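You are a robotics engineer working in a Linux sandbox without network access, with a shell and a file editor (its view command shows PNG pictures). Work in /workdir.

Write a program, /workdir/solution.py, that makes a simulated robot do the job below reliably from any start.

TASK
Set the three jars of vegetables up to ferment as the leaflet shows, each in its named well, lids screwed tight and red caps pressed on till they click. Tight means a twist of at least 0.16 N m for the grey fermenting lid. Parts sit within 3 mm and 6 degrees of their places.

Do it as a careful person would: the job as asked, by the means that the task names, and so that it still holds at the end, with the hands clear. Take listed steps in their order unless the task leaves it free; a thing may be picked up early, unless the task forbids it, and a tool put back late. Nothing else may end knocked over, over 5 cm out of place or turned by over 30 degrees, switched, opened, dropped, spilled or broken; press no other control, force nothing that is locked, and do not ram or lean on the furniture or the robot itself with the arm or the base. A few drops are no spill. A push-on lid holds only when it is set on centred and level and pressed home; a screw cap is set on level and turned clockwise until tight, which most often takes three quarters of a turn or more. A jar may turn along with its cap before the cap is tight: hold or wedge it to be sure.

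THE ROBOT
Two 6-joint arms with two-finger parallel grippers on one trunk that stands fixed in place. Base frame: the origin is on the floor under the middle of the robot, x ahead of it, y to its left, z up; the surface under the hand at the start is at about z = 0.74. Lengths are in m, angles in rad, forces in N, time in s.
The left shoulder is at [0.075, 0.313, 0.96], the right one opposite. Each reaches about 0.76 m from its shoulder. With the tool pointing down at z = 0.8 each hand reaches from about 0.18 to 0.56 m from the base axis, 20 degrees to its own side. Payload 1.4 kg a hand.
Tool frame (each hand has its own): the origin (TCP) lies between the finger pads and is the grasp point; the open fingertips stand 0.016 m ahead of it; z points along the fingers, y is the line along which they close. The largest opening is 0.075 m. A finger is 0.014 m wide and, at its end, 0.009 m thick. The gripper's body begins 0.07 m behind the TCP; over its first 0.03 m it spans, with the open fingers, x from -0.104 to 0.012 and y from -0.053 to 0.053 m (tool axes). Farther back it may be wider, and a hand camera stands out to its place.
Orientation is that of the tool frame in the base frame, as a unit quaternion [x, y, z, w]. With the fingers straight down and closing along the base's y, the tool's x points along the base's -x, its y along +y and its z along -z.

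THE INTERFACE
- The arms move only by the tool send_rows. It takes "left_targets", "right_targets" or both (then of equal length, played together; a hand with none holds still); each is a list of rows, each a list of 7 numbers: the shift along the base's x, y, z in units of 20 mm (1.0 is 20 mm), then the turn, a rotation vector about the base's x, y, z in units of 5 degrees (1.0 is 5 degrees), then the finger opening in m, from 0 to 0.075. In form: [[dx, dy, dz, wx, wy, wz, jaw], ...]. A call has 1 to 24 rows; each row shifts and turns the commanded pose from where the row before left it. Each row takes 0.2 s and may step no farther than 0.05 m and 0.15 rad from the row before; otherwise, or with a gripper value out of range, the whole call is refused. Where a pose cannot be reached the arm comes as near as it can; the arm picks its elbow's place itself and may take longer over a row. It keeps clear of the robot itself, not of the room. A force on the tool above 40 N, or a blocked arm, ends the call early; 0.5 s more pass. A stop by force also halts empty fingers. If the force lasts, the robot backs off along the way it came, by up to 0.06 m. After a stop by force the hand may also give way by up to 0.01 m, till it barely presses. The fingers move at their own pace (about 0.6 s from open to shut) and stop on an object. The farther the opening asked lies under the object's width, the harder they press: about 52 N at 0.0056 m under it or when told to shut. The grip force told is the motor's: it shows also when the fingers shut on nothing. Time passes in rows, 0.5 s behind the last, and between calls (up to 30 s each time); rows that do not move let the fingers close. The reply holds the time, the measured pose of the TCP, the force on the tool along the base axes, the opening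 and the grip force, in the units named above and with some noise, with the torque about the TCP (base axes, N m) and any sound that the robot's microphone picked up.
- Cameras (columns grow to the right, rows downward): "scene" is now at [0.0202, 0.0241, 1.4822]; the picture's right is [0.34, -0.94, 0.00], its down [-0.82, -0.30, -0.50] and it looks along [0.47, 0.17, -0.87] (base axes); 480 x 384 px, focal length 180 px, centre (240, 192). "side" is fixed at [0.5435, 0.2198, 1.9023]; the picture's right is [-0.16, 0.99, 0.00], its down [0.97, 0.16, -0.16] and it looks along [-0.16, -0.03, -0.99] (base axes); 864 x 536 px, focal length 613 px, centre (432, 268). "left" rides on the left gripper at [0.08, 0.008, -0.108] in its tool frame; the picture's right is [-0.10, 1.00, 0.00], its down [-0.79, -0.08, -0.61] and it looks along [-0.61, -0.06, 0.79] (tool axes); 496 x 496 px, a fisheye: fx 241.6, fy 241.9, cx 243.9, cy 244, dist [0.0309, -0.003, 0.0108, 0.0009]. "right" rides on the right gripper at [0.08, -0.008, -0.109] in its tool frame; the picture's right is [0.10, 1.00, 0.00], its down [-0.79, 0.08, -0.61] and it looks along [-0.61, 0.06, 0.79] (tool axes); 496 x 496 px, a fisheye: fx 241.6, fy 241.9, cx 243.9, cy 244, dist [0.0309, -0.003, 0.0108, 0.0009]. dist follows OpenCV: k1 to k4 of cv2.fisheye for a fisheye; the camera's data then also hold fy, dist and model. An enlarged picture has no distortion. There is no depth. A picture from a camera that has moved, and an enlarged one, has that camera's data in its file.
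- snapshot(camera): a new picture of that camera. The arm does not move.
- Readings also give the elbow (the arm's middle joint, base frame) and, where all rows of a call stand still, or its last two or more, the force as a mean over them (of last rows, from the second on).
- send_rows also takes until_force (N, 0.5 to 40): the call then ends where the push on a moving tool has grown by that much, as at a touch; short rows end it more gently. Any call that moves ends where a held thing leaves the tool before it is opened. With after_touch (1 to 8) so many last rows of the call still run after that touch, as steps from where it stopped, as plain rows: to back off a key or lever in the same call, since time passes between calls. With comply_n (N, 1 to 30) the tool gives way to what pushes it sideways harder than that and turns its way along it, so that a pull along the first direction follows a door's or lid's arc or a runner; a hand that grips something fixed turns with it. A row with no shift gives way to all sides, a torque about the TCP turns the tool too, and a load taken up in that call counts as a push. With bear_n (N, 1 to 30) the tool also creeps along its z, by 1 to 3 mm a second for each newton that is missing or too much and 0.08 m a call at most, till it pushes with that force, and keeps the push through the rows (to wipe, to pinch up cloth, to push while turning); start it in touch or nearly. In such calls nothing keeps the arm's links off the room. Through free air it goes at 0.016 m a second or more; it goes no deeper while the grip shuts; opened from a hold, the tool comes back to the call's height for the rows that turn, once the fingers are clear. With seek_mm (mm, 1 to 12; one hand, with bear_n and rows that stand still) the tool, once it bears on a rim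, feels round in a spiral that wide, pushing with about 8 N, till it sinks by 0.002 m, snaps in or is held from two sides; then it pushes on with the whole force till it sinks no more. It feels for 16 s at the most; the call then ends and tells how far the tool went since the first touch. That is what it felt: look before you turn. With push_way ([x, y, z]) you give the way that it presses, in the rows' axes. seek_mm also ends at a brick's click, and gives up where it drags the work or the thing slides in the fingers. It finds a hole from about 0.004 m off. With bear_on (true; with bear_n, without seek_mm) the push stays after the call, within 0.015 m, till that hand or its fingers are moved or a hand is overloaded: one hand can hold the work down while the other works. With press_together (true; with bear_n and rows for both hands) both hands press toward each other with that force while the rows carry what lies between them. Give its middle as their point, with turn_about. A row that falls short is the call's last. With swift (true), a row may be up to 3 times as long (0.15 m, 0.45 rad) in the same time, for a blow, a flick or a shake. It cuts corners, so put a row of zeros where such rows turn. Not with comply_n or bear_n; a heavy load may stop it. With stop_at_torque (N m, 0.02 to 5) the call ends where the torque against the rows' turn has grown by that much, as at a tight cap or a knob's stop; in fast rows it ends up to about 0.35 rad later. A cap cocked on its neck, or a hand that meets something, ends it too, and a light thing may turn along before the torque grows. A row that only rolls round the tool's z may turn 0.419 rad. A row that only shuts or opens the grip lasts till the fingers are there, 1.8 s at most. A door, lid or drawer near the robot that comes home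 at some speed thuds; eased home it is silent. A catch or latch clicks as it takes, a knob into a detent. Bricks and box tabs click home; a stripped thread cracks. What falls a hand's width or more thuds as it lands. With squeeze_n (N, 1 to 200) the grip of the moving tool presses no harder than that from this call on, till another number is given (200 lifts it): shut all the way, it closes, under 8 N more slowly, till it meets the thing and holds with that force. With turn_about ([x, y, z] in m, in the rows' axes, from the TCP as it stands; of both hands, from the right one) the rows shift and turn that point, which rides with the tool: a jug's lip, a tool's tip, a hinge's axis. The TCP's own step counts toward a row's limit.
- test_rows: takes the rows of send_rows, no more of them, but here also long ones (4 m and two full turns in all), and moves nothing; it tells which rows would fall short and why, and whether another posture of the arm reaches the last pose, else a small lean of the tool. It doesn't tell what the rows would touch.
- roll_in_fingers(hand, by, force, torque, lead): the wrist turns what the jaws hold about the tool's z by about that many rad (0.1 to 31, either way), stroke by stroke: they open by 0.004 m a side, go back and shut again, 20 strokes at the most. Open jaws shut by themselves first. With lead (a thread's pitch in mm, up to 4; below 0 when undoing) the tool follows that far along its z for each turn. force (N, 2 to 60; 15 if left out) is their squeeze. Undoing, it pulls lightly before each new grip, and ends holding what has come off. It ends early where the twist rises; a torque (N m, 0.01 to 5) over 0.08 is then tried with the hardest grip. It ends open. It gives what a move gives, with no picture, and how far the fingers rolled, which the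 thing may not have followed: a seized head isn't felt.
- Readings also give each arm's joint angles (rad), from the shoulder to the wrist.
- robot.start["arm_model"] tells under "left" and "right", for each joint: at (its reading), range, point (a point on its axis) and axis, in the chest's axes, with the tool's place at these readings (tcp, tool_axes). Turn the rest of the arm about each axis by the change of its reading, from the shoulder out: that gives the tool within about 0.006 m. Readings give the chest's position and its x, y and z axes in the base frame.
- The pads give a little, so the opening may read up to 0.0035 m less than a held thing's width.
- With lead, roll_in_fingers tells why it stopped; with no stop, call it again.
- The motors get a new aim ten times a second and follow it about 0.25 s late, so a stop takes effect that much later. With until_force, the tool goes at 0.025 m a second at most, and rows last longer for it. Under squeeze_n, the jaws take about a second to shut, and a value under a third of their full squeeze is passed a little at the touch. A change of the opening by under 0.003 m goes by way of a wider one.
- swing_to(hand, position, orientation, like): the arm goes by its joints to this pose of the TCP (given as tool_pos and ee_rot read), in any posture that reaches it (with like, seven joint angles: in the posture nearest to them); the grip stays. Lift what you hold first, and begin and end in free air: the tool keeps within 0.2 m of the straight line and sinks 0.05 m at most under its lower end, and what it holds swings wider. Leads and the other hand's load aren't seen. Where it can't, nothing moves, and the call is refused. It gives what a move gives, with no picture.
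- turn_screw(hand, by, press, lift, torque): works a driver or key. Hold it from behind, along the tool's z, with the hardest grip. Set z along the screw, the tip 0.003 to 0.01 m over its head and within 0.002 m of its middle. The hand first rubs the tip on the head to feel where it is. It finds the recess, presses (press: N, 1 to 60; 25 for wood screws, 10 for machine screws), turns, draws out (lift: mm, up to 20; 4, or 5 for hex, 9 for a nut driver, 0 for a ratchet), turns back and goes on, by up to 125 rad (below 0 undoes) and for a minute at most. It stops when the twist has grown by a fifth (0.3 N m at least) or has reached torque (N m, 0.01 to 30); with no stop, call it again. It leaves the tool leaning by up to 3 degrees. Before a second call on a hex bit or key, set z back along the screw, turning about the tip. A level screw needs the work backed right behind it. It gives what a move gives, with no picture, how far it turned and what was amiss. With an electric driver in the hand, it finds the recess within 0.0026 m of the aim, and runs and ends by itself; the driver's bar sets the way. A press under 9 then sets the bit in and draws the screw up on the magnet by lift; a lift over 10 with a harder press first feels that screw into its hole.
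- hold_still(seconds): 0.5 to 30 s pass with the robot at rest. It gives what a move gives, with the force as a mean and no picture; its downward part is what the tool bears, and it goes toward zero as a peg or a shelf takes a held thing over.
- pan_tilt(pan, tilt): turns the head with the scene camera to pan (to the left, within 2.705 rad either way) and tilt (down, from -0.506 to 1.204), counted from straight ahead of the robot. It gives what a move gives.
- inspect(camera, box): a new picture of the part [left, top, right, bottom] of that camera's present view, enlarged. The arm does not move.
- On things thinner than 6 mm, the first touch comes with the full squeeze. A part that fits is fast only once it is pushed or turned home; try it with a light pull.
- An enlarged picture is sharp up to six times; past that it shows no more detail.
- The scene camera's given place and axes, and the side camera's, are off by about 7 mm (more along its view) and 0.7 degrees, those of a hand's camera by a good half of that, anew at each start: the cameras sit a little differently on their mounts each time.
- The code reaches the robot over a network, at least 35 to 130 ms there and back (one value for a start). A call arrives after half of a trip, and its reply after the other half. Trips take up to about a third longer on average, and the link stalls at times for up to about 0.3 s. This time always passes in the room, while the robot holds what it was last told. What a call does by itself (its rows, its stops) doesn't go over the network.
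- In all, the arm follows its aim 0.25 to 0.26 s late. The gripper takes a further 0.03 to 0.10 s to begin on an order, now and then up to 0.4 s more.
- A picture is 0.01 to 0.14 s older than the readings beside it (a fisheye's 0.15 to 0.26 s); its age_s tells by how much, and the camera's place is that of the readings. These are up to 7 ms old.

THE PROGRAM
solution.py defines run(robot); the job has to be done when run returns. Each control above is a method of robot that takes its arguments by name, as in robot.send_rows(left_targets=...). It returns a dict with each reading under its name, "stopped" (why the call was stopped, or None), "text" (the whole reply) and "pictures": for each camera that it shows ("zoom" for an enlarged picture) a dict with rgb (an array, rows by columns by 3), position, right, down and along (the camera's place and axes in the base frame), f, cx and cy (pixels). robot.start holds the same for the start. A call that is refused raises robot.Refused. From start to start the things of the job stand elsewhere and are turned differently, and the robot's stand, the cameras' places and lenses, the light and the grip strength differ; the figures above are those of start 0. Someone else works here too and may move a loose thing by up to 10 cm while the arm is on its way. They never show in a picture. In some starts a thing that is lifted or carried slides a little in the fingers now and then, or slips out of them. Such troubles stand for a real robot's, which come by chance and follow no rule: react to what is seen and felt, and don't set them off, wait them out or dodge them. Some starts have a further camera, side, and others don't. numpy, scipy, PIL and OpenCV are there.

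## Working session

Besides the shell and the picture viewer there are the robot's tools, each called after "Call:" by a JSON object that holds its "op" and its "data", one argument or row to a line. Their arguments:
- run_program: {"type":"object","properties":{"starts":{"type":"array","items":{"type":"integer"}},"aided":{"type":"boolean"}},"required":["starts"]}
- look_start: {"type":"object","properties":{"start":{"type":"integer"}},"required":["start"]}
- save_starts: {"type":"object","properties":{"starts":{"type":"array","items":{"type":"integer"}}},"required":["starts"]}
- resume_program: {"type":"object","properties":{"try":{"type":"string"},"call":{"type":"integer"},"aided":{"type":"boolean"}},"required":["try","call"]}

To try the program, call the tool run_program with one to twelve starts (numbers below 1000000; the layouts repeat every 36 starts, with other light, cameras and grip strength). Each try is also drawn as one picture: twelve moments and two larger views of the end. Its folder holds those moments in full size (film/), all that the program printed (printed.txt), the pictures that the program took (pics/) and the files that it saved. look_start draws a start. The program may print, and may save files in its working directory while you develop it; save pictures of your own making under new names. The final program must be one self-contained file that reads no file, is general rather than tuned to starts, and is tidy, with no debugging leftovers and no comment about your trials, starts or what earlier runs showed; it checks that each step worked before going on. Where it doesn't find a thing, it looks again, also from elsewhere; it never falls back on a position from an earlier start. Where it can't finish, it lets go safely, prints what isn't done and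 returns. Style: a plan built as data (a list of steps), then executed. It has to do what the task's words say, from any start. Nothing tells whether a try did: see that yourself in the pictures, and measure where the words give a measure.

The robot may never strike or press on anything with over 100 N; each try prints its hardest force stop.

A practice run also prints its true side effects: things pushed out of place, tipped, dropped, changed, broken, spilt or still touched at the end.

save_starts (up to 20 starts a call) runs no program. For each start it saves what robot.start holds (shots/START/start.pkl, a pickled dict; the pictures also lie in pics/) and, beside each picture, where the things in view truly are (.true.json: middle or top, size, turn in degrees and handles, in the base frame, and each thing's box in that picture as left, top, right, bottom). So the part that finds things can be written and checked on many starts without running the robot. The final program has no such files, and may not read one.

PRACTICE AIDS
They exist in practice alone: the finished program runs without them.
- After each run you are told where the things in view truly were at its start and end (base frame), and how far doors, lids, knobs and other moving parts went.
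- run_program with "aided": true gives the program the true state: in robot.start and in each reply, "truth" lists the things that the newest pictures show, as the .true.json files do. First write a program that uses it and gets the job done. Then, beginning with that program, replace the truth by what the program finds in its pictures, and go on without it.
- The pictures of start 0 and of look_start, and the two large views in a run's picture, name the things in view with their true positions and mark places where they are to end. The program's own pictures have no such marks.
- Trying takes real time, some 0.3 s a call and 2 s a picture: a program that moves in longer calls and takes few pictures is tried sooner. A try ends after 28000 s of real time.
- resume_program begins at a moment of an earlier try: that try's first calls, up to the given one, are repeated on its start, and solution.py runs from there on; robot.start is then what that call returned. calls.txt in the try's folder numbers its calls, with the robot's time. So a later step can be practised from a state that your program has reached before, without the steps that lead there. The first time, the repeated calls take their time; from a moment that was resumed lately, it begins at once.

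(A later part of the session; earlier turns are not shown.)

View /workdir/runs/043_start421/film.png

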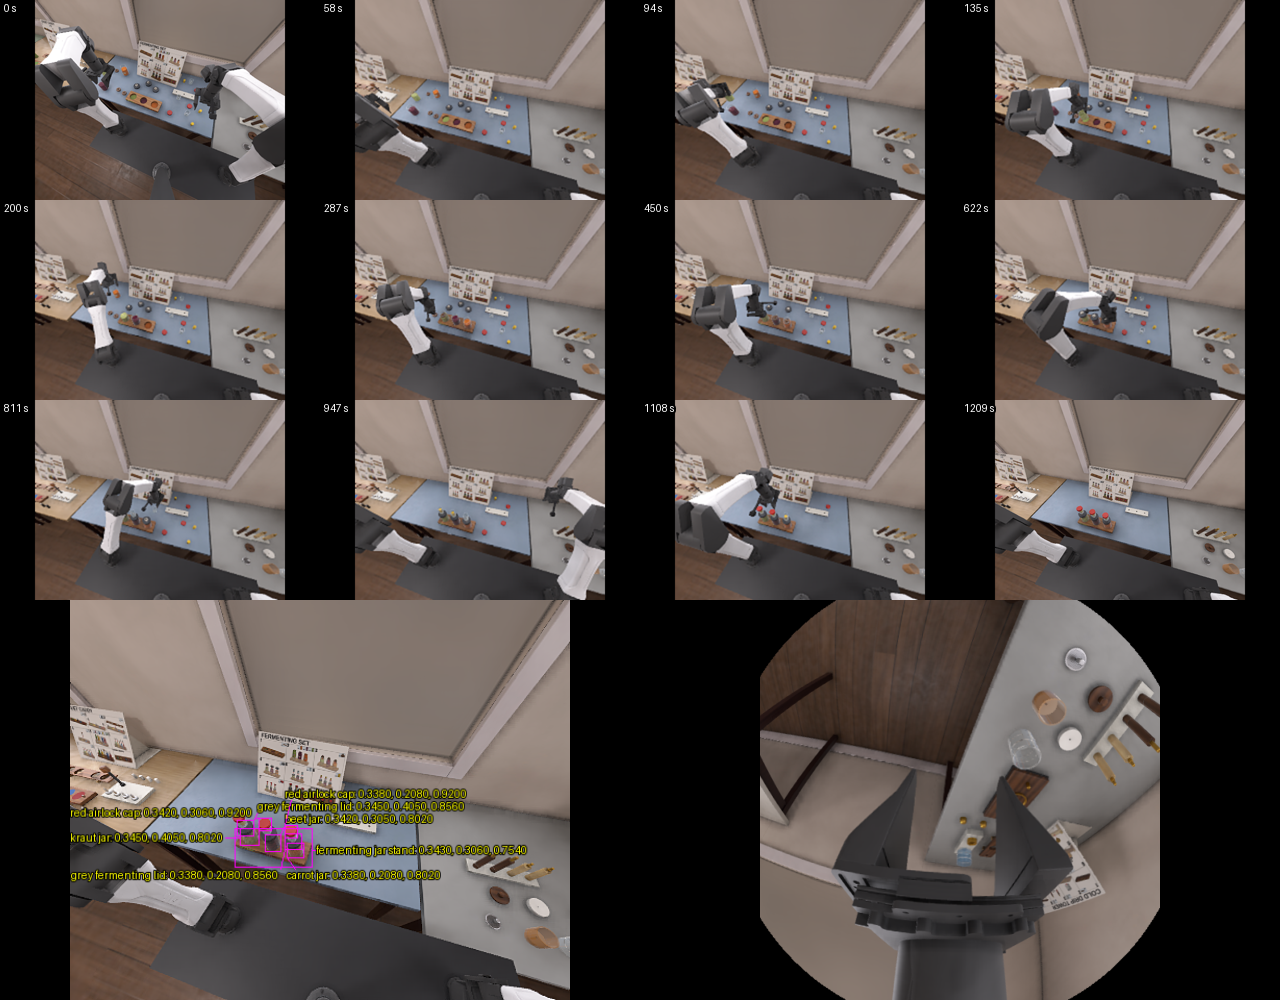

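```bash
cd /workdir/dev; sed -n 1,40p src/00_geometry.py; sed -n 95,164p src/00_geometry.py; grep -hE "drv .*miss\[ ?-?[0-9]{2,}\.|drv .*miss\[[^]]* -?[0-9]{2,}\.[0-9][] ]" ../runs/04[0-3]_start*/log.txt | grep -vE " p[0-9]+ " | awk '{s=$0; sub(/.*miss\[/,"",s); sub(/\].*/,"",s); split(s,a," "); if (sqrt(a[1]^2+a[2]^2+a[3]^2)>20) print}' | cut -c1-160
```

```text
"""Sets three jars of vegetables up to ferment: jars, weights, lids, airlocks, floats, caps.

Things are found by fitting their outlines to the pictures. One Kalman filter holds their poses
together with the errors of the arms and of the cameras' mounts, so that each look serves both.
The job itself is the list of steps from make_plan(), which run() carries out.
"""
import contextlib
import copy
import itertools
from dataclasses import dataclass, replace

import cv2
import numpy as np
from numpy.linalg import norm
from scipy.spatial.transform import Rotation

MM = 1e-3
DEG = np.pi / 180
TABLE_Z, TABLE_SIZE = 0.74, np.array([0.55, 1.17])
UP = np.array([0.0, 0.0, 1.0])


class Trouble(Exception):
    """A step did not go as it should; the text says what was seen or felt."""


class Moved(Trouble):
    """Something is not where it was, but its new place is known."""


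class Hindered(Trouble):
    """The arm could not do as it should, and had better try another way."""


# ---------------------------------------------------------------------------- geometry

def unit(v):
    return v / (norm(v, axis=-1, keepdims=True) + 1e-12)


def grid(*ranges):
    return np.stack(np.meshgrid(*ranges, indexing="ij"), -1).reshape(-1, len(ranges))


def span(half, step):
    count = int(np.ceil(half / step))
    return np.arange(-count, count + 1) * step


def pointing(heading, tilt):
    """Tool axes with the fingers leaning by tilt from straight down toward heading."""
    lean_axes = turn(np.asarray(tilt, float)[..., None] * np.array([0.0, -1.0, 0.0]))
    return spin(heading)[..., :3, :3] @ lean_axes @ np.diag([-1.0, 1.0, -1.0])


# ---------------------------------------------------------------------------- kinematics

UPPER_ARM, FOREARM, FOREARM_BEND = 0.264, np.hypot(0.245, 0.06), np.arctan2(0.06, 0.245)
SHOULDER_OUT, WRIST_LINK = 0.02, 0.074
WRIST_IN_TOOL = np.array([-0.0439, 0.0, -0.1663])
ARM_FOOT = {"left": np.array([0.06, 0.3, 0.96]), "right": np.array([0.06, -0.3, 0.96])}
# Joints as used here: swing, shoulder, elbow, wrist pitch, wrist yaw, roll, alike for both arms.
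JOINT_LOW = np.array([-2.5, -1.5, FOREARM_BEND + 0.39, -1.5, -1.35, -2.02])
JOINT_HIGH = np.array([2.5, 2.02, 2.9, 1.5, 1.35, 2.02])
JOINT_SPARE = np.array([0.08, 0.036, 0.08, 0.036, 0.18, 0.036])    # how far these limits may be overstepped


def chain(side, joints):
    """A point on each joint's axis, those axes and the tool's pose."""
    swing, shoulder, elbow, bend, yaw, roll = np.moveaxis(joints[..., None], -2, 0)
    out = np.concatenate([np.cos(swing), np.sin(swing), 0 * swing], -1)
    across = np.cross(UP, out)
    fore, pitch = shoulder + elbow - FOREARM_BEND, shoulder + elbow + bend - np.pi / 2
    link = np.cos(pitch) * out - np.sin(pitch) * UP
    back = -np.sin(pitch) * out - np.cos(pitch) * UP
    z = np.cos(yaw) * link + np.sin(yaw) * across
    x = np.cos(roll) * back + np.sin(roll) * np.cross(z, back)
    steps = [ARM_FOOT[side] + 0 * out, SHOULDER_OUT * out,
             UPPER_ARM * (np.sin(shoulder) * out + np.cos(shoulder) * UP),
             FOREARM * (np.sin(fore) * out + np.cos(fore) * UP), WRIST_LINK * link, 0 * out]
    points = np.cumsum(np.stack(steps, -2), -2)
    axes = np.stack([UP + 0 * out, across, across, across, -back, z], -2)
    tool = np.stack([x, np.cross(z, x), z], -1)
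    return points, axes, pose(points[..., 5, :] - tool @ WRIST_IN_TOOL, tool)


def solve_joints(side, tool):
    """Joints for a tool pose; the elbow is straight where the pose is too far."""
    x, z = tool[..., :3, 0], tool[..., :3, 2]
    wrist = tool[..., :3, 3] + tool[..., :3, :3] @ WRIST_IN_TOOL - ARM_FOOT[side]
    swing = np.arctan2(wrist[..., 1], wrist[..., 0])
    out = np.stack([np.cos(swing), np.sin(swing), 0 * swing], -1)
    pitch = np.arctan2(-z[..., 2], (z * out).sum(-1))
    yaw = np.arcsin(np.clip((z * np.cross(UP, out)).sum(-1), -1, 1))
    ahead = (wrist * out).sum(-1) - SHOULDER_OUT - WRIST_LINK * np.cos(pitch)
    above = wrist[..., 2] + WRIST_LINK * np.sin(pitch)
    fold = np.arccos(np.clip((ahead ** 2 + above ** 2 - UPPER_ARM ** 2 - FOREARM ** 2)
                             / (2 * UPPER_ARM * FOREARM), -1, 1))
    shoulder = np.arctan2(ahead, above) - np.arctan2(FOREARM * np.sin(fold), UPPER_ARM + FOREARM * np.cos(fold))
    elbow = fold + FOREARM_BEND
    back = -np.sin(pitch)[..., None] * out - np.cos(pitch)[..., None] * UP
    roll = np.arctan2((x * np.cross(z, back)).sum(-1), (x * back).sum(-1))
    return np.stack([swing, shoulder, elbow, pitch - shoulder - elbow + np.pi / 2, yaw, roll], -1)


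def joint_room(joints):
    """Angle left to the nearest joint limit; negative beyond it."""
    return np.minimum(joints - JOINT_LOW, JOINT_HIGH - joints).min(-1)


  drv 273 l n28 at[587.8 372.4 859.3] miss[219.9 301.6 -39.0] F[-4.3 0.1 -0.6] Tz -0.01 w 0.0  
  drv 557 l n27 at[293.3 -44.2 972.4] miss[-64.0 -241.7 6.5] F[-3.0 2.8 -1.4] Tz -0.03 w 0.1  
  drv 388 r n7 at[691.3 -235.0 847.9] miss[10.3 -7.1 44.7] F[-7.4 1.7 6.5] Tz -0.27 w 53.8  
  drv 28 l n29 at[511.6 585.4 876.6] miss[81.2 274.7 14.7] F[-3.6 -1.8 -0.3] Tz -0.02 w 0.0  
  drv 50 l n22 at[414.1 294.2 872.3] miss[20.0 -1.7 6.9] F[2.9 -0.6 7.2] Tz 0.05 w 49.6  
  drv 52 l n8 at[395.3 295.8 908.9] miss[-19.0 1.6 -8.7] F[1.0 0.3 -3.9] Tz 0.03 w 49.6  
  drv 271 l n5 at[394.6 -92.1 815.7] miss[-0.3 -0.2 -24.7] F[1.0 -1.8 0.0] Tz 0.01 w 0.0  
  drv 124 l n8 at[351.7 213.2 873.6] miss[-42.2 10.9 -10.1] F[-0.1 0.7 -3.0] Tz 0.03 w 56.6  
  drv 135 l n12 at[370.3 194.6 850.2] miss[-13.3 -14.7 5.7] F[-0.4 -1.3 14.1] Tz -0.02 w 56.6  
  drv 140 l n28 at[503.2 286.6 832.3] miss[-9.2 -24.0 -0.2] F[-2.6 -0.3 -2.0] Tz -0.02 w 56.6  
  drv 151 l n51 at[516.5 296.7 827.6] miss[6.6 -23.3 -0.7] F[-1.9 2.2 3.5] Tz 0.04 w 56.6  
  drv 21 l n13 at[416.4 718.3 762.3] miss[-68.2 -73.7 -206.3] F[-3.7 -4.6 1.8] Tz -0.03 w 74.9  
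```

```bash
cd /workdir/dev; grep -E "drv " ../runs/0{34,39,40,41,43}_start*/log.txt | grep -vE " p[0-9]+ " | awk '{s=$0; sub(/.*miss\[/,"",s); sub(/\].*/,"",s); split(s,a," "); d=sqrt(a[1]^2+a[2]^2+a[3]^2); if (d>12 && d<=20 && a[3]<-8) print}' | cut -c9-170 | head -40
```

```text
034_start35/log.txt:  drv 98 l n5 at[646.1 573.3 834.6] miss[-7.0 -2.4 -11.1] F[-0.1 0.2 -4.9] Tz -0.00 w 57.3  
039_start369/log.txt:  drv 29 l n4 at[732.5 387.2 839.6] miss[-4.8 -0.0 -12.5] F[1.9 -0.1 -3.8] Tz 0.04 w 57.1  
039_start372/log.txt:  drv 63 l n5 at[658.6 548.0 836.6] miss[-5.6 -3.1 -10.7] F[0.7 0.5 -4.4] Tz -0.00 w 56.6  
039_start375/log.txt:  drv 104 l n4 at[743.3 540.3 830.1] miss[-5.7 -2.0 -16.3] F[6.3 2.7 -4.8] Tz -0.02 w 56.3  
039_start381/log.txt:  drv 76 l n4 at[696.8 596.5 822.8] miss[-6.7 -3.2 -17.0] F[3.2 2.1 -4.4] Tz 0.02 w 57.5  
039_start381/log.txt:  drv 196 l n4 at[398.6 752.4 801.5] miss[-1.0 -8.8 -13.0] F[1.0 -0.2 -1.4] Tz -0.03 w 33.6  
039_start381/log.txt:  drv 313 l n4 at[416.7 43.5 790.3] miss[-13.1 7.6 -12.8] F[2.3 -1.4 0.7] Tz -0.01 w 74.6  
039_start381/log.txt:  drv 314 l n6 at[418.5 42.8 792.9] miss[-10.8 6.7 -10.4] F[0.0 -0.2 -1.2] Tz 0.01 w 74.6  
039_start385/log.txt:  drv 52 l n5 at[480.3 780.1 837.5] miss[-3.9 -5.7 -10.1] F[-0.1 0.3 -3.5] Tz 0.02 w 56.5  
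039_start395/log.txt:  drv 110 l n5 at[624.1 576.6 833.7] miss[-5.7 -3.5 -11.3] F[0.6 0.3 -4.6] Tz -0.03 w 57.3  
040_start398/log.txt:  drv 408 l n7 at[314.2 280.1 904.7] miss[6.4 -4.4 -9.9] F[0.7 -1.3 -1.8] Tz -0.01 w 58.2  
040_start405/log.txt:  drv 26 l n4 at[723.3 379.3 836.6] miss[-5.5 -0.1 -12.3] F[-0.2 0.5 -4.6] Tz 0.01 w 57.3  
040_start408/log.txt:  drv 28 l n4 at[671.5 548.6 824.6] miss[-5.8 -0.9 -10.7] F[-0.1 -0.4 -5.0] Tz 0.01 w 56.7  
040_start411/log.txt:  drv 31 l n4 at[750.2 554.9 829.3] miss[-6.5 -1.6 -17.5] F[2.6 0.7 -4.3] Tz 0.01 w 56.4  
040_start417/log.txt:  drv 83 l n4 at[705.7 596.7 813.8] miss[-7.1 -2.7 -16.6] F[2.6 0.6 -4.2] Tz -0.02 w 57.0  
041_start406/log.txt:  drv 404 r n2 at[671.0 -228.4 834.3] miss[-8.9 -2.0 -8.2] F[-4.7 -0.8 0.7] Tz 0.02 w 53.7  
041_start413/log.txt:  drv 337 l n4 at[686.2 545.7 821.8] miss[-6.0 -2.5 -11.3] F[0.1 -0.7 -4.6] Tz 0.02 w 57.1  
```

```bash
cd /workdir/dev && ls src && wc -l src/*.py && grep -n "does not reach" -n src/*.py
```

```text
00_geometry.py
10_shapes.py
20_view.py
30_belief.py
40_sight.py
50_arm.py
60_planner.py
70_job.py
   164 src/00_geometry.py
   207 src/10_shapes.py
   154 src/20_view.py
   173 src/30_belief.py
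   577 src/40_sight.py
   169 src/50_arm.py
   461 src/60_planner.py
   640 src/70_job.py
  2545 total
src/50_arm.py:117:            raise Hindered(f"the {self.side} arm does not reach")
```

```bash
cd /workdir/dev && cat src/50_arm.py
```

```text
# ---------------------------------------------------------------------------- moving

WIDE_OPEN = 0.075
GRASP_POINT = np.array([0.0, 0.0, 0.011])


class Arm(ArmModel):
    """Drives one arm, leading each joint by as much as friction and weight hold it back."""

    FRICTION = np.array([0.07, 0.25, 0.1, 0.45, 0.45, 0.45]) * DEG
    STIFFNESS = np.array([300.0, 290.0, 290.0, 12.0, 12.0, 8.0])
    SAG_CHANGE = np.r_[np.array([0.08, 0.15, 0.15, 0.3, 0.25, 0.2]) * DEG, spreads(0.7, 0.7, 0.04, 0.04)]
    AFTER_STOP = np.r_[np.zeros(6), spreads(8, 8, 3, 3)]    # how ill the commanded pose is known then
    JITTER = 0.8 * MM

    def __init__(self, robot, belief, side):
        super().__init__(belief, side, robot.start)
        self.robot, self.reply = robot, robot.start
        self.aim = self.read_tool(robot.start)
        self.sag, self.sag_cov = np.zeros(12), 4 * np.diag(self.SAG_CHANGE ** 2)
        self.jaw, self.held, self.part = WIDE_OPEN, None, None
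        self.aim_lost = self.parked = self.clicked = False

    def send(self, aims, press=0.0):
        """Sends the commanded pose through these poses, which press so hard."""
        for first in range(0, len(aims), 24):
            poses = np.concatenate([[self.aim], aims[first:first + 24]])
            turns = rotvec_of(poses[1:, :3, :3] @ np.swapaxes(poses[:-1, :3, :3], 1, 2))
            rows = np.c_[np.diff(poses[:, :3, 3], axis=0) / 0.02, turns / (5 * DEG), np.full(len(turns), self.jaw)]
            self.reply = self.robot.send_rows(**{self.side + "_targets": rows.round(7).tolist()})
            self.aim, self.opening = poses[-1], self.reply[self.side + "_grip_width"]
            self.follow(self.read_tool(self.reply))
            self.clicked |= any(sound in self.reply["text"].lower() for sound in ("click", "snap"))
            if self.reply["stopped"] or "out of reach" in self.reply["text"]:
                strain = self.straining(self.joints, 0.0 if self.reply["stopped"] else press)
                self.aim, self.aim_lost = self.aim_for(self.joints + strain), True
                raise Hindered(f"the {self.side} arm was stopped: {self.reply['stopped'] or 'out of reach'}")

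    def aim_for(self, joints):
        """The pose to command for these joints: they sag, and the tool as a whole stays a little off."""
        joints = np.clip(joints + self.sag[:6], JOINT_LOW - JOINT_SPARE, JOINT_HIGH + JOINT_SPARE)
        return pose(self.sag[6:9]) @ chain(self.side, joints)[2] @ pose(axes=turn(self.sag[9:]))

    def grip(self, jaw):
        self.jaw = float(jaw)
        self.send([self.aim])
        self.sag_cov += np.diag(self.SAG_CHANGE ** 2) / 2

    def slopes(self, joints, point):
        """How a point of the tool moves, and the tool turns, with each joint: (..., joint, 6)."""
        points, axes, tool = chain(self.side, joints)
        return np.concatenate([np.cross(axes, (tool @ [*point, 1])[..., None, :3] - points), axes], -1)

    def straining(self, joints, press):
        """How far the joints must be led for the hand to press straight down with this force."""
        return -np.asarray(press)[..., None] * self.slopes(joints + self.bent(joints), GRASP_POINT)[..., 2] / self.STIFFNESS

    def paced(self, corners, pace):
        """Joints row by row along these corners, starting and ending gently."""
        corners = np.array([self.joints, *corners])
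        fine = np.concatenate([np.linspace(a, b, 12, endpoint=False) for a, b in zip(corners, corners[1:])] + [corners[-1:]])
        shifts = norm(np.diff(chain(self.side, fine)[2][:, :3, 3], axis=0), axis=1)
        rows = np.r_[0, np.cumsum(np.maximum(shifts / pace, abs(np.diff(fine, axis=0)).sum(1) / min(5 * pace, 0.13)))]
        count = int(np.ceil(rows[-1] + 1.5))
        weights = np.minimum(np.minimum(0.45 * np.arange(1, count + 1), 0.25 * np.arange(count, 0, -1) ** 1.3), 1.0)
        while weights.sum() < rows[-1]:
            weights = np.insert(weights, len(weights) // 2, 1.0)
        marks = np.cumsum(weights) / weights.sum() * rows[-1]
        return np.stack([np.interp(marks, rows, column) for column in fine.T], 1)

    def drive(self, path, free=True, press=0.0):
        """Plays joints row by row, pressing straight down with this force (one, or one for each row).

        In free air, what is left over corrects the later commands.
        """
        path = np.clip(path, JOINT_LOW - JOINT_SPARE / 2, JOINT_HIGH + JOINT_SPARE / 2)
        start, resting, sense, commands = self.joints, self.joints, np.zeros(6), []
        for joints in path:
            ahead = joints - resting
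            moves = (abs(ahead) > 0.25 * self.FRICTION) | (ahead * sense > 1e-5)
            sense, resting = np.where(moves, np.sign(ahead), sense), np.where(moves, joints, resting)
            commands.append(resting + self.FRICTION * sense)
        commands = np.array(commands) + self.straining(path, press)
        aimed = solve_joints(self.side, pose(-self.sag[6:9]) @ self.aim @ pose(axes=turn(-self.sag[9:]))) - self.sag[:6]
        ramp = np.linspace(aimed, commands[0], int(abs(commands[0] - aimed).sum() / 0.14) + 2)[1:]
        self.parked = False
        self.send(self.aim_for(np.r_[ramp, commands[1:], commands[-1:]]), np.mean(press))
        if free and norm((chain(self.side, path[-1])[2] - chain(self.side, self.joints)[2])[:3, 3]) > 0.02 + 0.03 * self.aim_lost:
            if norm(self.felt()[0]) < 10:
                self.aim, self.aim_lost = self.aim_for(self.joints), True
            raise Hindered(f"the {self.side} arm did not get where it should")
        if free and self.aim_lost:
            self.aim, self.aim_lost = self.aim_for(self.joints + self.FRICTION * sense), False
            self.sag_cov += np.diag(self.AFTER_STOP ** 2)
        elif free:
            self.learn_sag(resting - self.joints, sense != 0, norm(resting - start))

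    def learn_sag(self, miss, moved, way):
        per_shift, per_turn = np.split(np.linalg.pinv(self.slopes(self.joints, np.zeros(3)).T), 2, axis=1)
        slopes = np.c_[np.eye(6), per_shift, per_turn @ self.aim[:3, :3]]
        noise = per_shift @ per_shift.T * self.JITTER ** 2 + np.diag((0.4 * self.FRICTION + ~moved) ** 2)
        self.sag_cov += np.diag(self.SAG_CHANGE ** 2) * min(0.03 + way, 1.0)
        gain = self.sag_cov @ slopes.T @ np.linalg.inv(slopes @ self.sag_cov @ slopes.T + noise)
        self.sag += gain @ miss.clip(-0.03, 0.03)
        self.sag_cov -= gain @ slopes @ self.sag_cov

    def travel(self, corners, pace=0.04):
        self.drive(self.paced(corners, pace))

    def line_to(self, tool):
        """Joints along the straight way to a true tool pose."""
        here = self.frame
        shares = np.linspace(0, 1, 5)[1:, None]
        axes = turn(shares * rotvec_of(tool[:3, :3] @ here[:3, :3].T)) @ here[:3, :3]
        corners = self.joints_for(pose(here[:3, 3] + shares * (tool - here)[:3, 3], axes))
        if joint_room(corners).min() < -0.08:
            raise Hindered(f"the {self.side} arm does not reach")
        return corners

    def glide(self, tool, pace=0.012, free=True):
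        """Moves straight to a true tool pose."""
        self.drive(self.paced(self.line_to(tool), pace), free)

    def rise(self, height):
        """Lifts the hand straight up, as far as it reaches."""
        tools = raised(self.frame, np.linspace(height, 0, 8, endpoint=False))
        able = joint_room(self.joints_for(tools)) > -0.03
        if able.any():
            self.glide(tools[able.argmax()])

    def shift(self, way, point, free=True):
        """Shifts a point of the tool a little with the stiff joints alone; the wrist stays put."""
        slopes = self.slopes(self.joints + self.bent(self.joints), point)[:3, :3]
        step = np.linalg.solve(slopes @ slopes.T + 0.015 ** 2 * np.eye(3), slopes @ way)
        shares = np.linspace(0, 1, int(norm(way) / 0.004) + 2)[1:, None]
        self.drive(self.joints + shares * np.r_[step, 0, 0, 0], free)

    def settle(self, tool, point, within):
        """Corrects until a point of the tool is where this pose would have it; gives what is left."""
        if norm(rotvec_of(tool[:3, :3] @ self.frame[:3, :3].T)) > 1.2 * DEG:
            self.glide(tool)
        for _ in range(3):
            miss = carry(tool - self.frame, point)
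            if norm(miss * [1, 1, 0.6]) < within:
                break
            self.shift(miss, point)
        return norm(carry(tool - self.frame, point))

    def bear(self, force, joints):
        """Presses straight down from these joints, at which the hand just touches."""
        self.drive([joints] * 3, False, np.linspace(force / 2, force, 3))

    def rest(self):
        """Takes the strain off a hand whose load touches something."""
        for _ in range(3):
            self.drive([self.joints], False)
            if norm(self.felt()[0]) < 6:
                break

    def felt(self):
        """The force on the tool and the torque about its grasp point."""
        force = np.array(self.reply[self.side + "_wrist_force"])
        return force, self.reply[self.side + "_torque"] - np.cross(self.frame[:3, :3] @ GRASP_POINT, force)

    def doubt(self, joints, thing):
        """How far off the tool may be at these joints, against a thing."""
        return np.sqrt(np.trace(self.belief.spread(relative(self.locate(joints), thing.locate())[1][:3])))
```

```bash
cd /workdir/dev && cat src/70_job.py | sed -n 1,330p
```

```text
# ---------------------------------------------------------------------------- the job

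@dataclass
class Step:
    """One entry of the plan: a method of the Worker, and for "fit" the part and its jar."""
    action: str
    kind: str = ""
    vegetable: str = ""
    tries: int = 0
    done: bool = False

    def __str__(self):
        return f"{self.kind} for the {self.vegetable}" if self.kind else self.action.replace("_", " ")


def make_plan():
    """The leaflet's steps in its order, each for the three jars."""
    def fit(*kinds):
        return [Step("fit", kind, vegetable) for kind in kinds for vegetable in VEGETABLES]

    return [Step("look_round"), Step("make_room"), *fit("jar", "weight", "lid"),
            Step("make_room"), *fit("airlock", "float", "cap"), Step("look_round")]


def fills_grip(arm):
    return abs(arm.opening - arm.part.width + 0.001) < 0.004


def is_tight(twists):
    return any(sum(twist > share * TIGHT_TWIST for twist in twists) >= count for share, count in ((1.6, 1), (1.0, 2), (0.87, 4)))


def seat_on(thing, base):
    """Where a thing's foot is in the frame of its base."""
    return (inverse(base.frame) @ thing.frame)[:3, 3]


def is_inside(thing, base):
    """Whether a part has passed the mouth of its base."""
    foot = seat_on(thing, base)
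    return norm(foot[:2]) < 0.006 and foot[2] < PARTS[thing.kind].mouth - 0.0045


def distrust_measures(thing):
    """Of a part that is in its place, believes no more than that it is there."""
    thing.put(thing.parent, pose(PARTS[thing.kind].seat * UP), thing.play, thing.play)
    thing.home = True


def in_grip(arm, height):
    """A point of the held part's axis, in the tool's frame."""
    return carry(inverse(arm.frame) @ arm.held.frame, height * UP)


def tilt_of(arm):
    """How the hand leans when the part that it holds is upright."""
    axis = (inverse(arm.frame) @ arm.held.frame)[:3, 2]
    return np.array([np.arctan2(-axis[0], -axis[2])])


def release_height(arm):
    """How low the held part's foot is to go on its base; round a float, the fingertips must stay over the rim."""
    if arm.held.kind != "float":
        return arm.part.release
    tips = carry(inverse(arm.held.frame) @ arm.frame, np.array([[0.007, 0, 0.016], [-0.007, 0, 0.016]]))
    return np.clip(arm.part.mouth + 0.004 - tips[:, 2].min(), arm.part.release, arm.part.mouth - 0.008)


def holding_for(arm, base, grasp):
    """A function that gives the tool pose which has the held part's foot so high on base()."""
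    def tool(height):
        seat = inverse(arm.frame) @ arm.held.frame
        mismatch = (grasp @ seat)[:2, :2]
        twirl = np.arctan2(mismatch[1, 0] - mismatch[0, 1], np.trace(mismatch))
        return base() @ pose(height * UP) @ spin(twirl) @ inverse(seat)
    return tool


class Worker:
    """Carries out the steps of the plan, checking each by sight and by feel."""

    MOST_TRIES = 8

    def __init__(self, robot):
        self.robot, belief = robot, Belief()
        self.arms = {side: Arm(robot, belief, side) for side in ARM_FOOT}
        self.sight = Sight(robot, belief, self.arms)
        self.planner = Planner(self.sight)
        self.trouble, self.last_aim, self.last_base = None, None, None
        self.fumbles, self.combings, self.excused, self.combed_for = 0, 0, set(), set()

    # ---- getting about

    @staticmethod
    def park_joints(arm):
        way = np.sign(ARM_FOOT[arm.side][1])
        return solve_joints(arm.side, pose([0.1, 0.62 * way, 1.02], pointing(1.45 * way, 0.25)))

    def park(self, arm):
        if not arm.parked:
            goal = self.park_joints(arm)
            arm.travel([goal] if self.sight.table is None else self.planner.route(arm, goal, np.inf))
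            arm.parked = True

    def go_over(self, arm, aim, thing=None):
        """Takes a hand to the pose aim(), pausing higher up for a look while its place is vague."""
        for other in self.arms.values():
            if other is not arm:
                self.park(other)
        self.last_aim = arm.side, aim()
        for height in (0.1, 0.05):
            if thing and arm.doubt(arm.joints_for(aim()), thing) > 0.006:
                inward = unit((ARM_FOOT[arm.side] - aim()[:3, 3]) * [1, 1, 0])
                stops = arm.joints_for(pose(height * UP + np.arange(0, 0.2, 0.02)[:, None] * inward) @ aim())
                stops = stops[joint_room(stops) > 0.05]
                if len(stops):
                    gaps = self.planner.gaps(arm, stops, WIDE_OPEN, self.planner.obstacles())
                    arm.travel(self.planner.route(arm, stops[gaps.clip(None, 0.015).argmax()]))
                    self.sight.glance(arm.side)
        arm.travel(self.planner.route(arm, arm.joints_for(aim())))

    # ---- looking

    def lost(self):
        return {thing for thing in self.sight.things if thing.kind in PARTS and not thing.known}

    def look_at(self, point, arms):
        """Looks the table over round a point, with the handiest of these hands."""
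        arm, tool = self.planner.viewpoint(point, arms)
        if arm:
            arm.jaw = WIDE_OPEN
            self.go_over(arm, lambda: tool)
            self.sight.comb(arm.side, point)

    def take_bearings(self, arm):
        """Has a hand that is new to the work look down on a crowded spot, to learn how the arm truly stands."""
        if arm.side not in self.sight.aimed:
            spots = np.array([thing.middle for thing, _ in self.sight.placed() if thing.kind not in ("rack", "leaflet")])
            crowds = (norm(spots[:, None] - spots, axis=2) < 0.15).sum(1)
            away = norm((spots - ARM_FOOT[arm.side])[:, :2], axis=1)
            self.look_at(spots[(crowds - 60 * (away - 0.5).clip(0)).argmax()], [arm])

    def look_round(self, step=None):
        """Looks the table over with the head's camera and, for what that does not show, with the hands'."""
        for arm in self.arms.values():
            self.park(arm)
        if self.sight.table is None or not self.sight.one("well").known:
            self.robot.pan_tilt(pan=0.25 + 0.1 * np.sin(2.0 * step.tries - 2.0) if step else 0.25, tilt=0.9)
            self.robot.hold_still(seconds=0.5)
        self.sight.survey()
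        if self.lost() - self.combed_for:
            self.combed_for, self.combings = self.lost(), self.combings + 1
            last_seen = max((thing.last_seen for thing in self.lost()), key=norm)
            middles = self.sight.cells(2, 5).mean(1) if self.combings % 2 else self.sight.cells(3, 4).mean(1)
            for middle in sorted(middles, key=lambda middle: norm(middle - last_seen)):
                if self.lost():
                    self.look_at(middle, self.arms.values())
            self.combed_for = self.lost()

    def check_loose(self, arm, thing):
        """Makes sure from where the hand hovers that a thing and its neighbours are there, and measures it closely."""
        before = thing.middle
        look, verdicts = self.sight.glance(arm.side)
        said = self.sight.peer(arm.side, [thing])[thing], verdicts.get(thing)
        missed = said[0] is False or said == (None, False)
        if (missed or thing.strayed or thing.match < 0.7 or lean(thing.frame) > 1) and self.sight.rests_otherwise(arm.side, thing):
            raise Moved(f"the {thing.kind} does not rest as it seemed to")
        if missed:
            mirage = thing.shape, thing.frame
            self.sight.lose(thing)
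            self.sight.search([look], [thing.kind], before, fallen=True)
            self.sight.mirages += [mirage] * (not thing.known)
            raise (Moved if thing.known else Trouble)(f"the {thing.kind} is not where it was")
        gone = {other for other, there in verdicts.items() if there is False and other.is_loose()} - self.excused - {thing}
        if gone:
            self.excused |= gone
            raise Trouble(f"one {gone.pop().kind} is not where it was")
        if norm(thing.middle - before) > 0.012:
            raise Moved(f"the {thing.kind} has shifted")

    def check_base(self, arm, base):
        """Makes sure that what the held part goes onto is there, and measures both closely."""
        verdicts = self.sight.glance(arm.side)[1]
        closely = self.sight.peer(arm.side, [base, arm.held])
        if closely[base] is False and not verdicts.get(self.sight.one("stand") if base.kind == "well" else base):
            if base.kind == "airlock":
                self.sight.lose(base)
            raise Trouble(f"the {base.kind} is not where it was")
        if closely[arm.held] is False and not verdicts.get(arm.held) or not fills_grip(arm):
            raise (Moved if self.find_load(arm) else Trouble)(f"the {arm.held.kind} has slid in the fingers")
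        if not closely[arm.held] or arm.held.match < 0.7:
            self.find_load(arm)

    def find_load(self, arm):
        """Looks how a part hangs in the fingers when it may have slid there; tells whether it was seen.

        One that no longer fills the grip has most likely slid to its very top.
        """
        thing = arm.held
        if not fills_grip(arm):
            arm.part = replace(arm.part, width=arm.opening + 0.001)
            if lean(thing.frame) < 1:
                pinched = carry(inverse(thing.frame) @ arm.frame, GRASP_POINT)[2]
                thing.rest = thing.rest @ pose((pinched - thing.shape.height + 0.003) * UP)
        self.sight.follow_slide(self.sight.hand_look(arm.side), thing)
        return self.sight.peer(arm.side, [thing])[thing]

    def lift(self, arm):
        """Lifts the held part clear; tells whether it still fills the grip as it did."""
        arm.rise(0.025)
        steady = fills_grip(arm)
        if not steady:
            self.find_load(arm)
        return steady

    def check_seat(self, arm, thing, base, strict):
        """Looks whether a part that was let go sits in its place."""
        part = PARTS[thing.kind]
        seen = self.sight.peer(arm.side, [thing], [base])[thing]
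        for height in (part.seat, part.mouth - 0.012, part.mouth):
            if not seen:
                thing.put(base, pose(height * UP), spreads(2, 3, 3), spreads(2, 3, 4))
                seen = self.sight.glance(arm.side)[1].get(thing)
        if not seen:
            self.leave_on(thing, base, part.seat)
        if seen is False and thing.kind in ("airlock", "float", "cap"):
            self.sight.lose(thing)
            raise Trouble(f"the {thing.kind} is not on the {base.kind}")
        seat = inverse(base.frame) @ thing.frame
        aside, over = norm(carry(seat, thing.shape.height / 2 * UP)[:2]), seat[2, 3] - part.seat
        amiss = over > 0.008 or strict and (over > 0.0025 or lean(seat) > 4.5 * DEG or aside > 0.0024 and not part.press)
        thing.home = not amiss or thing.kind == "float" and seat[2, 3] < part.release
        if amiss:
            raise Moved(f"the {thing.kind} sits {aside / MM:.1f} mm aside, {over / MM:.1f} mm high and leans {lean(seat) / DEG:.0f} degrees")
        thing.play = spreads(*part.play)
        if over < -0.002:
            distrust_measures(thing)

    # ---- taking and leaving

    def reach_for(self, move):
        """Brings the hand to its grasp on a thing, looking on the way."""
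        arm, thing, part = move.arm, move.thing, move.part
        opening = part.opening if thing.is_loose() else min(part.width + part.wider + 0.004, WIDE_OPEN)

        def grasp(height=0.0):
            return part.backed(thing.frame @ move.grasp, height)

        self.take_bearings(arm)
        arm.jaw = opening
        self.go_over(arm, lambda: grasp(part.hover), thing)
        if thing.is_loose():
            self.check_loose(arm, thing)
        else:
            self.sight.glance(arm.side)
        arm.settle(grasp(part.hover), GRASP_POINT, 3 * MM)
        arm.glide(grasp(0.002))
        if self.sight.peer(arm.side, [thing])[thing] is False and thing.is_loose() and lean(thing.frame) < 1:
            self.sight.lose(thing)
            raise Trouble(f"the {thing.kind} is not at the fingertips")
        arm.settle(grasp(), GRASP_POINT, 1.3 * MM)

    def pick(self, move):
        self.reach_for(move)
        self.take_up(move.arm, move.thing, move.part)
        self.fumbles = 0

    def drag(self, move):
        """Presses lightly on a thing, draws it along the table and looks where it has got to."""
        arm, thing = move.arm, move.thing
        self.reach_for(move)
        way = pose((move.place - thing.frame)[:3, 3])
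        path = arm.paced(arm.line_to(way @ arm.frame), 0.006)
        arm.bear(DRAG_PRESS, arm.joints)
        arm.drive(path, False, DRAG_PRESS)
        arm.bear(0.0, path[-1])
        self.sight.lay(thing, way @ thing.frame, 10)
        thing.strayed = True
        arm.rise(move.part.hover)
        with contextlib.suppress(Moved):
            self.check_loose(arm, thing)

    def relocate(self, move):
        """Brings a thing to another place on the table."""
        if move.part.drags:
            self.drag(move)
        elif move.part.low:
            self.put_down(self.hand_over(move))
        elif move.place is None:
            self.pick(move)
            self.put_down(move.arm)
        else:
            self.pick(move)
            self.set_on_table(move.arm, move.place)

    @staticmethod
    def take_up(arm, thing, part):
        """Shuts the fingers on a thing, which squares it up between the pads."""
        arm.part = part
        arm.grip(0.0)
        if not fills_grip(arm):
            raise Hindered(f"the fingers shut to {arm.opening:.4f} m on the {thing.kind}")
        seat = inverse(arm.frame) @ thing.frame
        axis = seat[:3, 2]
        square = turn(unit(np.cross(axis, axis * [1, 0, 1])) * np.arcsin(abs(axis[1]))) @ seat[:3, :3]
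        point = carry(seat, part.grasp * UP) * [1, 0, 1]
        thing.put(arm, pose(point, square) @ pose(-part.grasp * UP),
                  np.array([1.0 * MM, 0.4 * MM, 1.0 * MM, 0.6 * DEG, 0.6 * DEG, 0.6 * DEG]),
                  np.array([5 * MM, 0.3 * MM, 5 * MM, 0.5 * DEG, 8 * DEG, 0.5 * DEG]), point)
        arm.held = thing

    @staticmethod
    def let_go(arm, wider):
        arm.held = None
        arm.grip(min(arm.part.width + wider, WIDE_OPEN))

    def leave_on(self, thing, base, height):
        """Takes a part to rest on its base, which may have shifted under it."""
        if base.kind == "jar":
            self.sight.belief.loosen(base.part, spreads(1.2 if thing.kind == "lid" else 0.4, 0, 0))
        thing.put(base, pose(height * UP), spreads(*PARTS[thing.kind].play), spreads(2, 4, 3))

    def set_on_table(self, arm, place):
        thing = arm.held
        self.lift(arm)
        seated = holding_for(arm, lambda: place, self.planner.grasps(arm, thing, place, arm.part, tilt_of(arm))[1][0])
        self.go_over(arm, lambda: raised(seated(0.0), 0.02))
        self.sight.glance(arm.side)
        if not self.sight.peer(arm.side, [thing])[thing] or thing.match < 0.7 or not fills_grip(arm):
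            self.find_load(arm)
```

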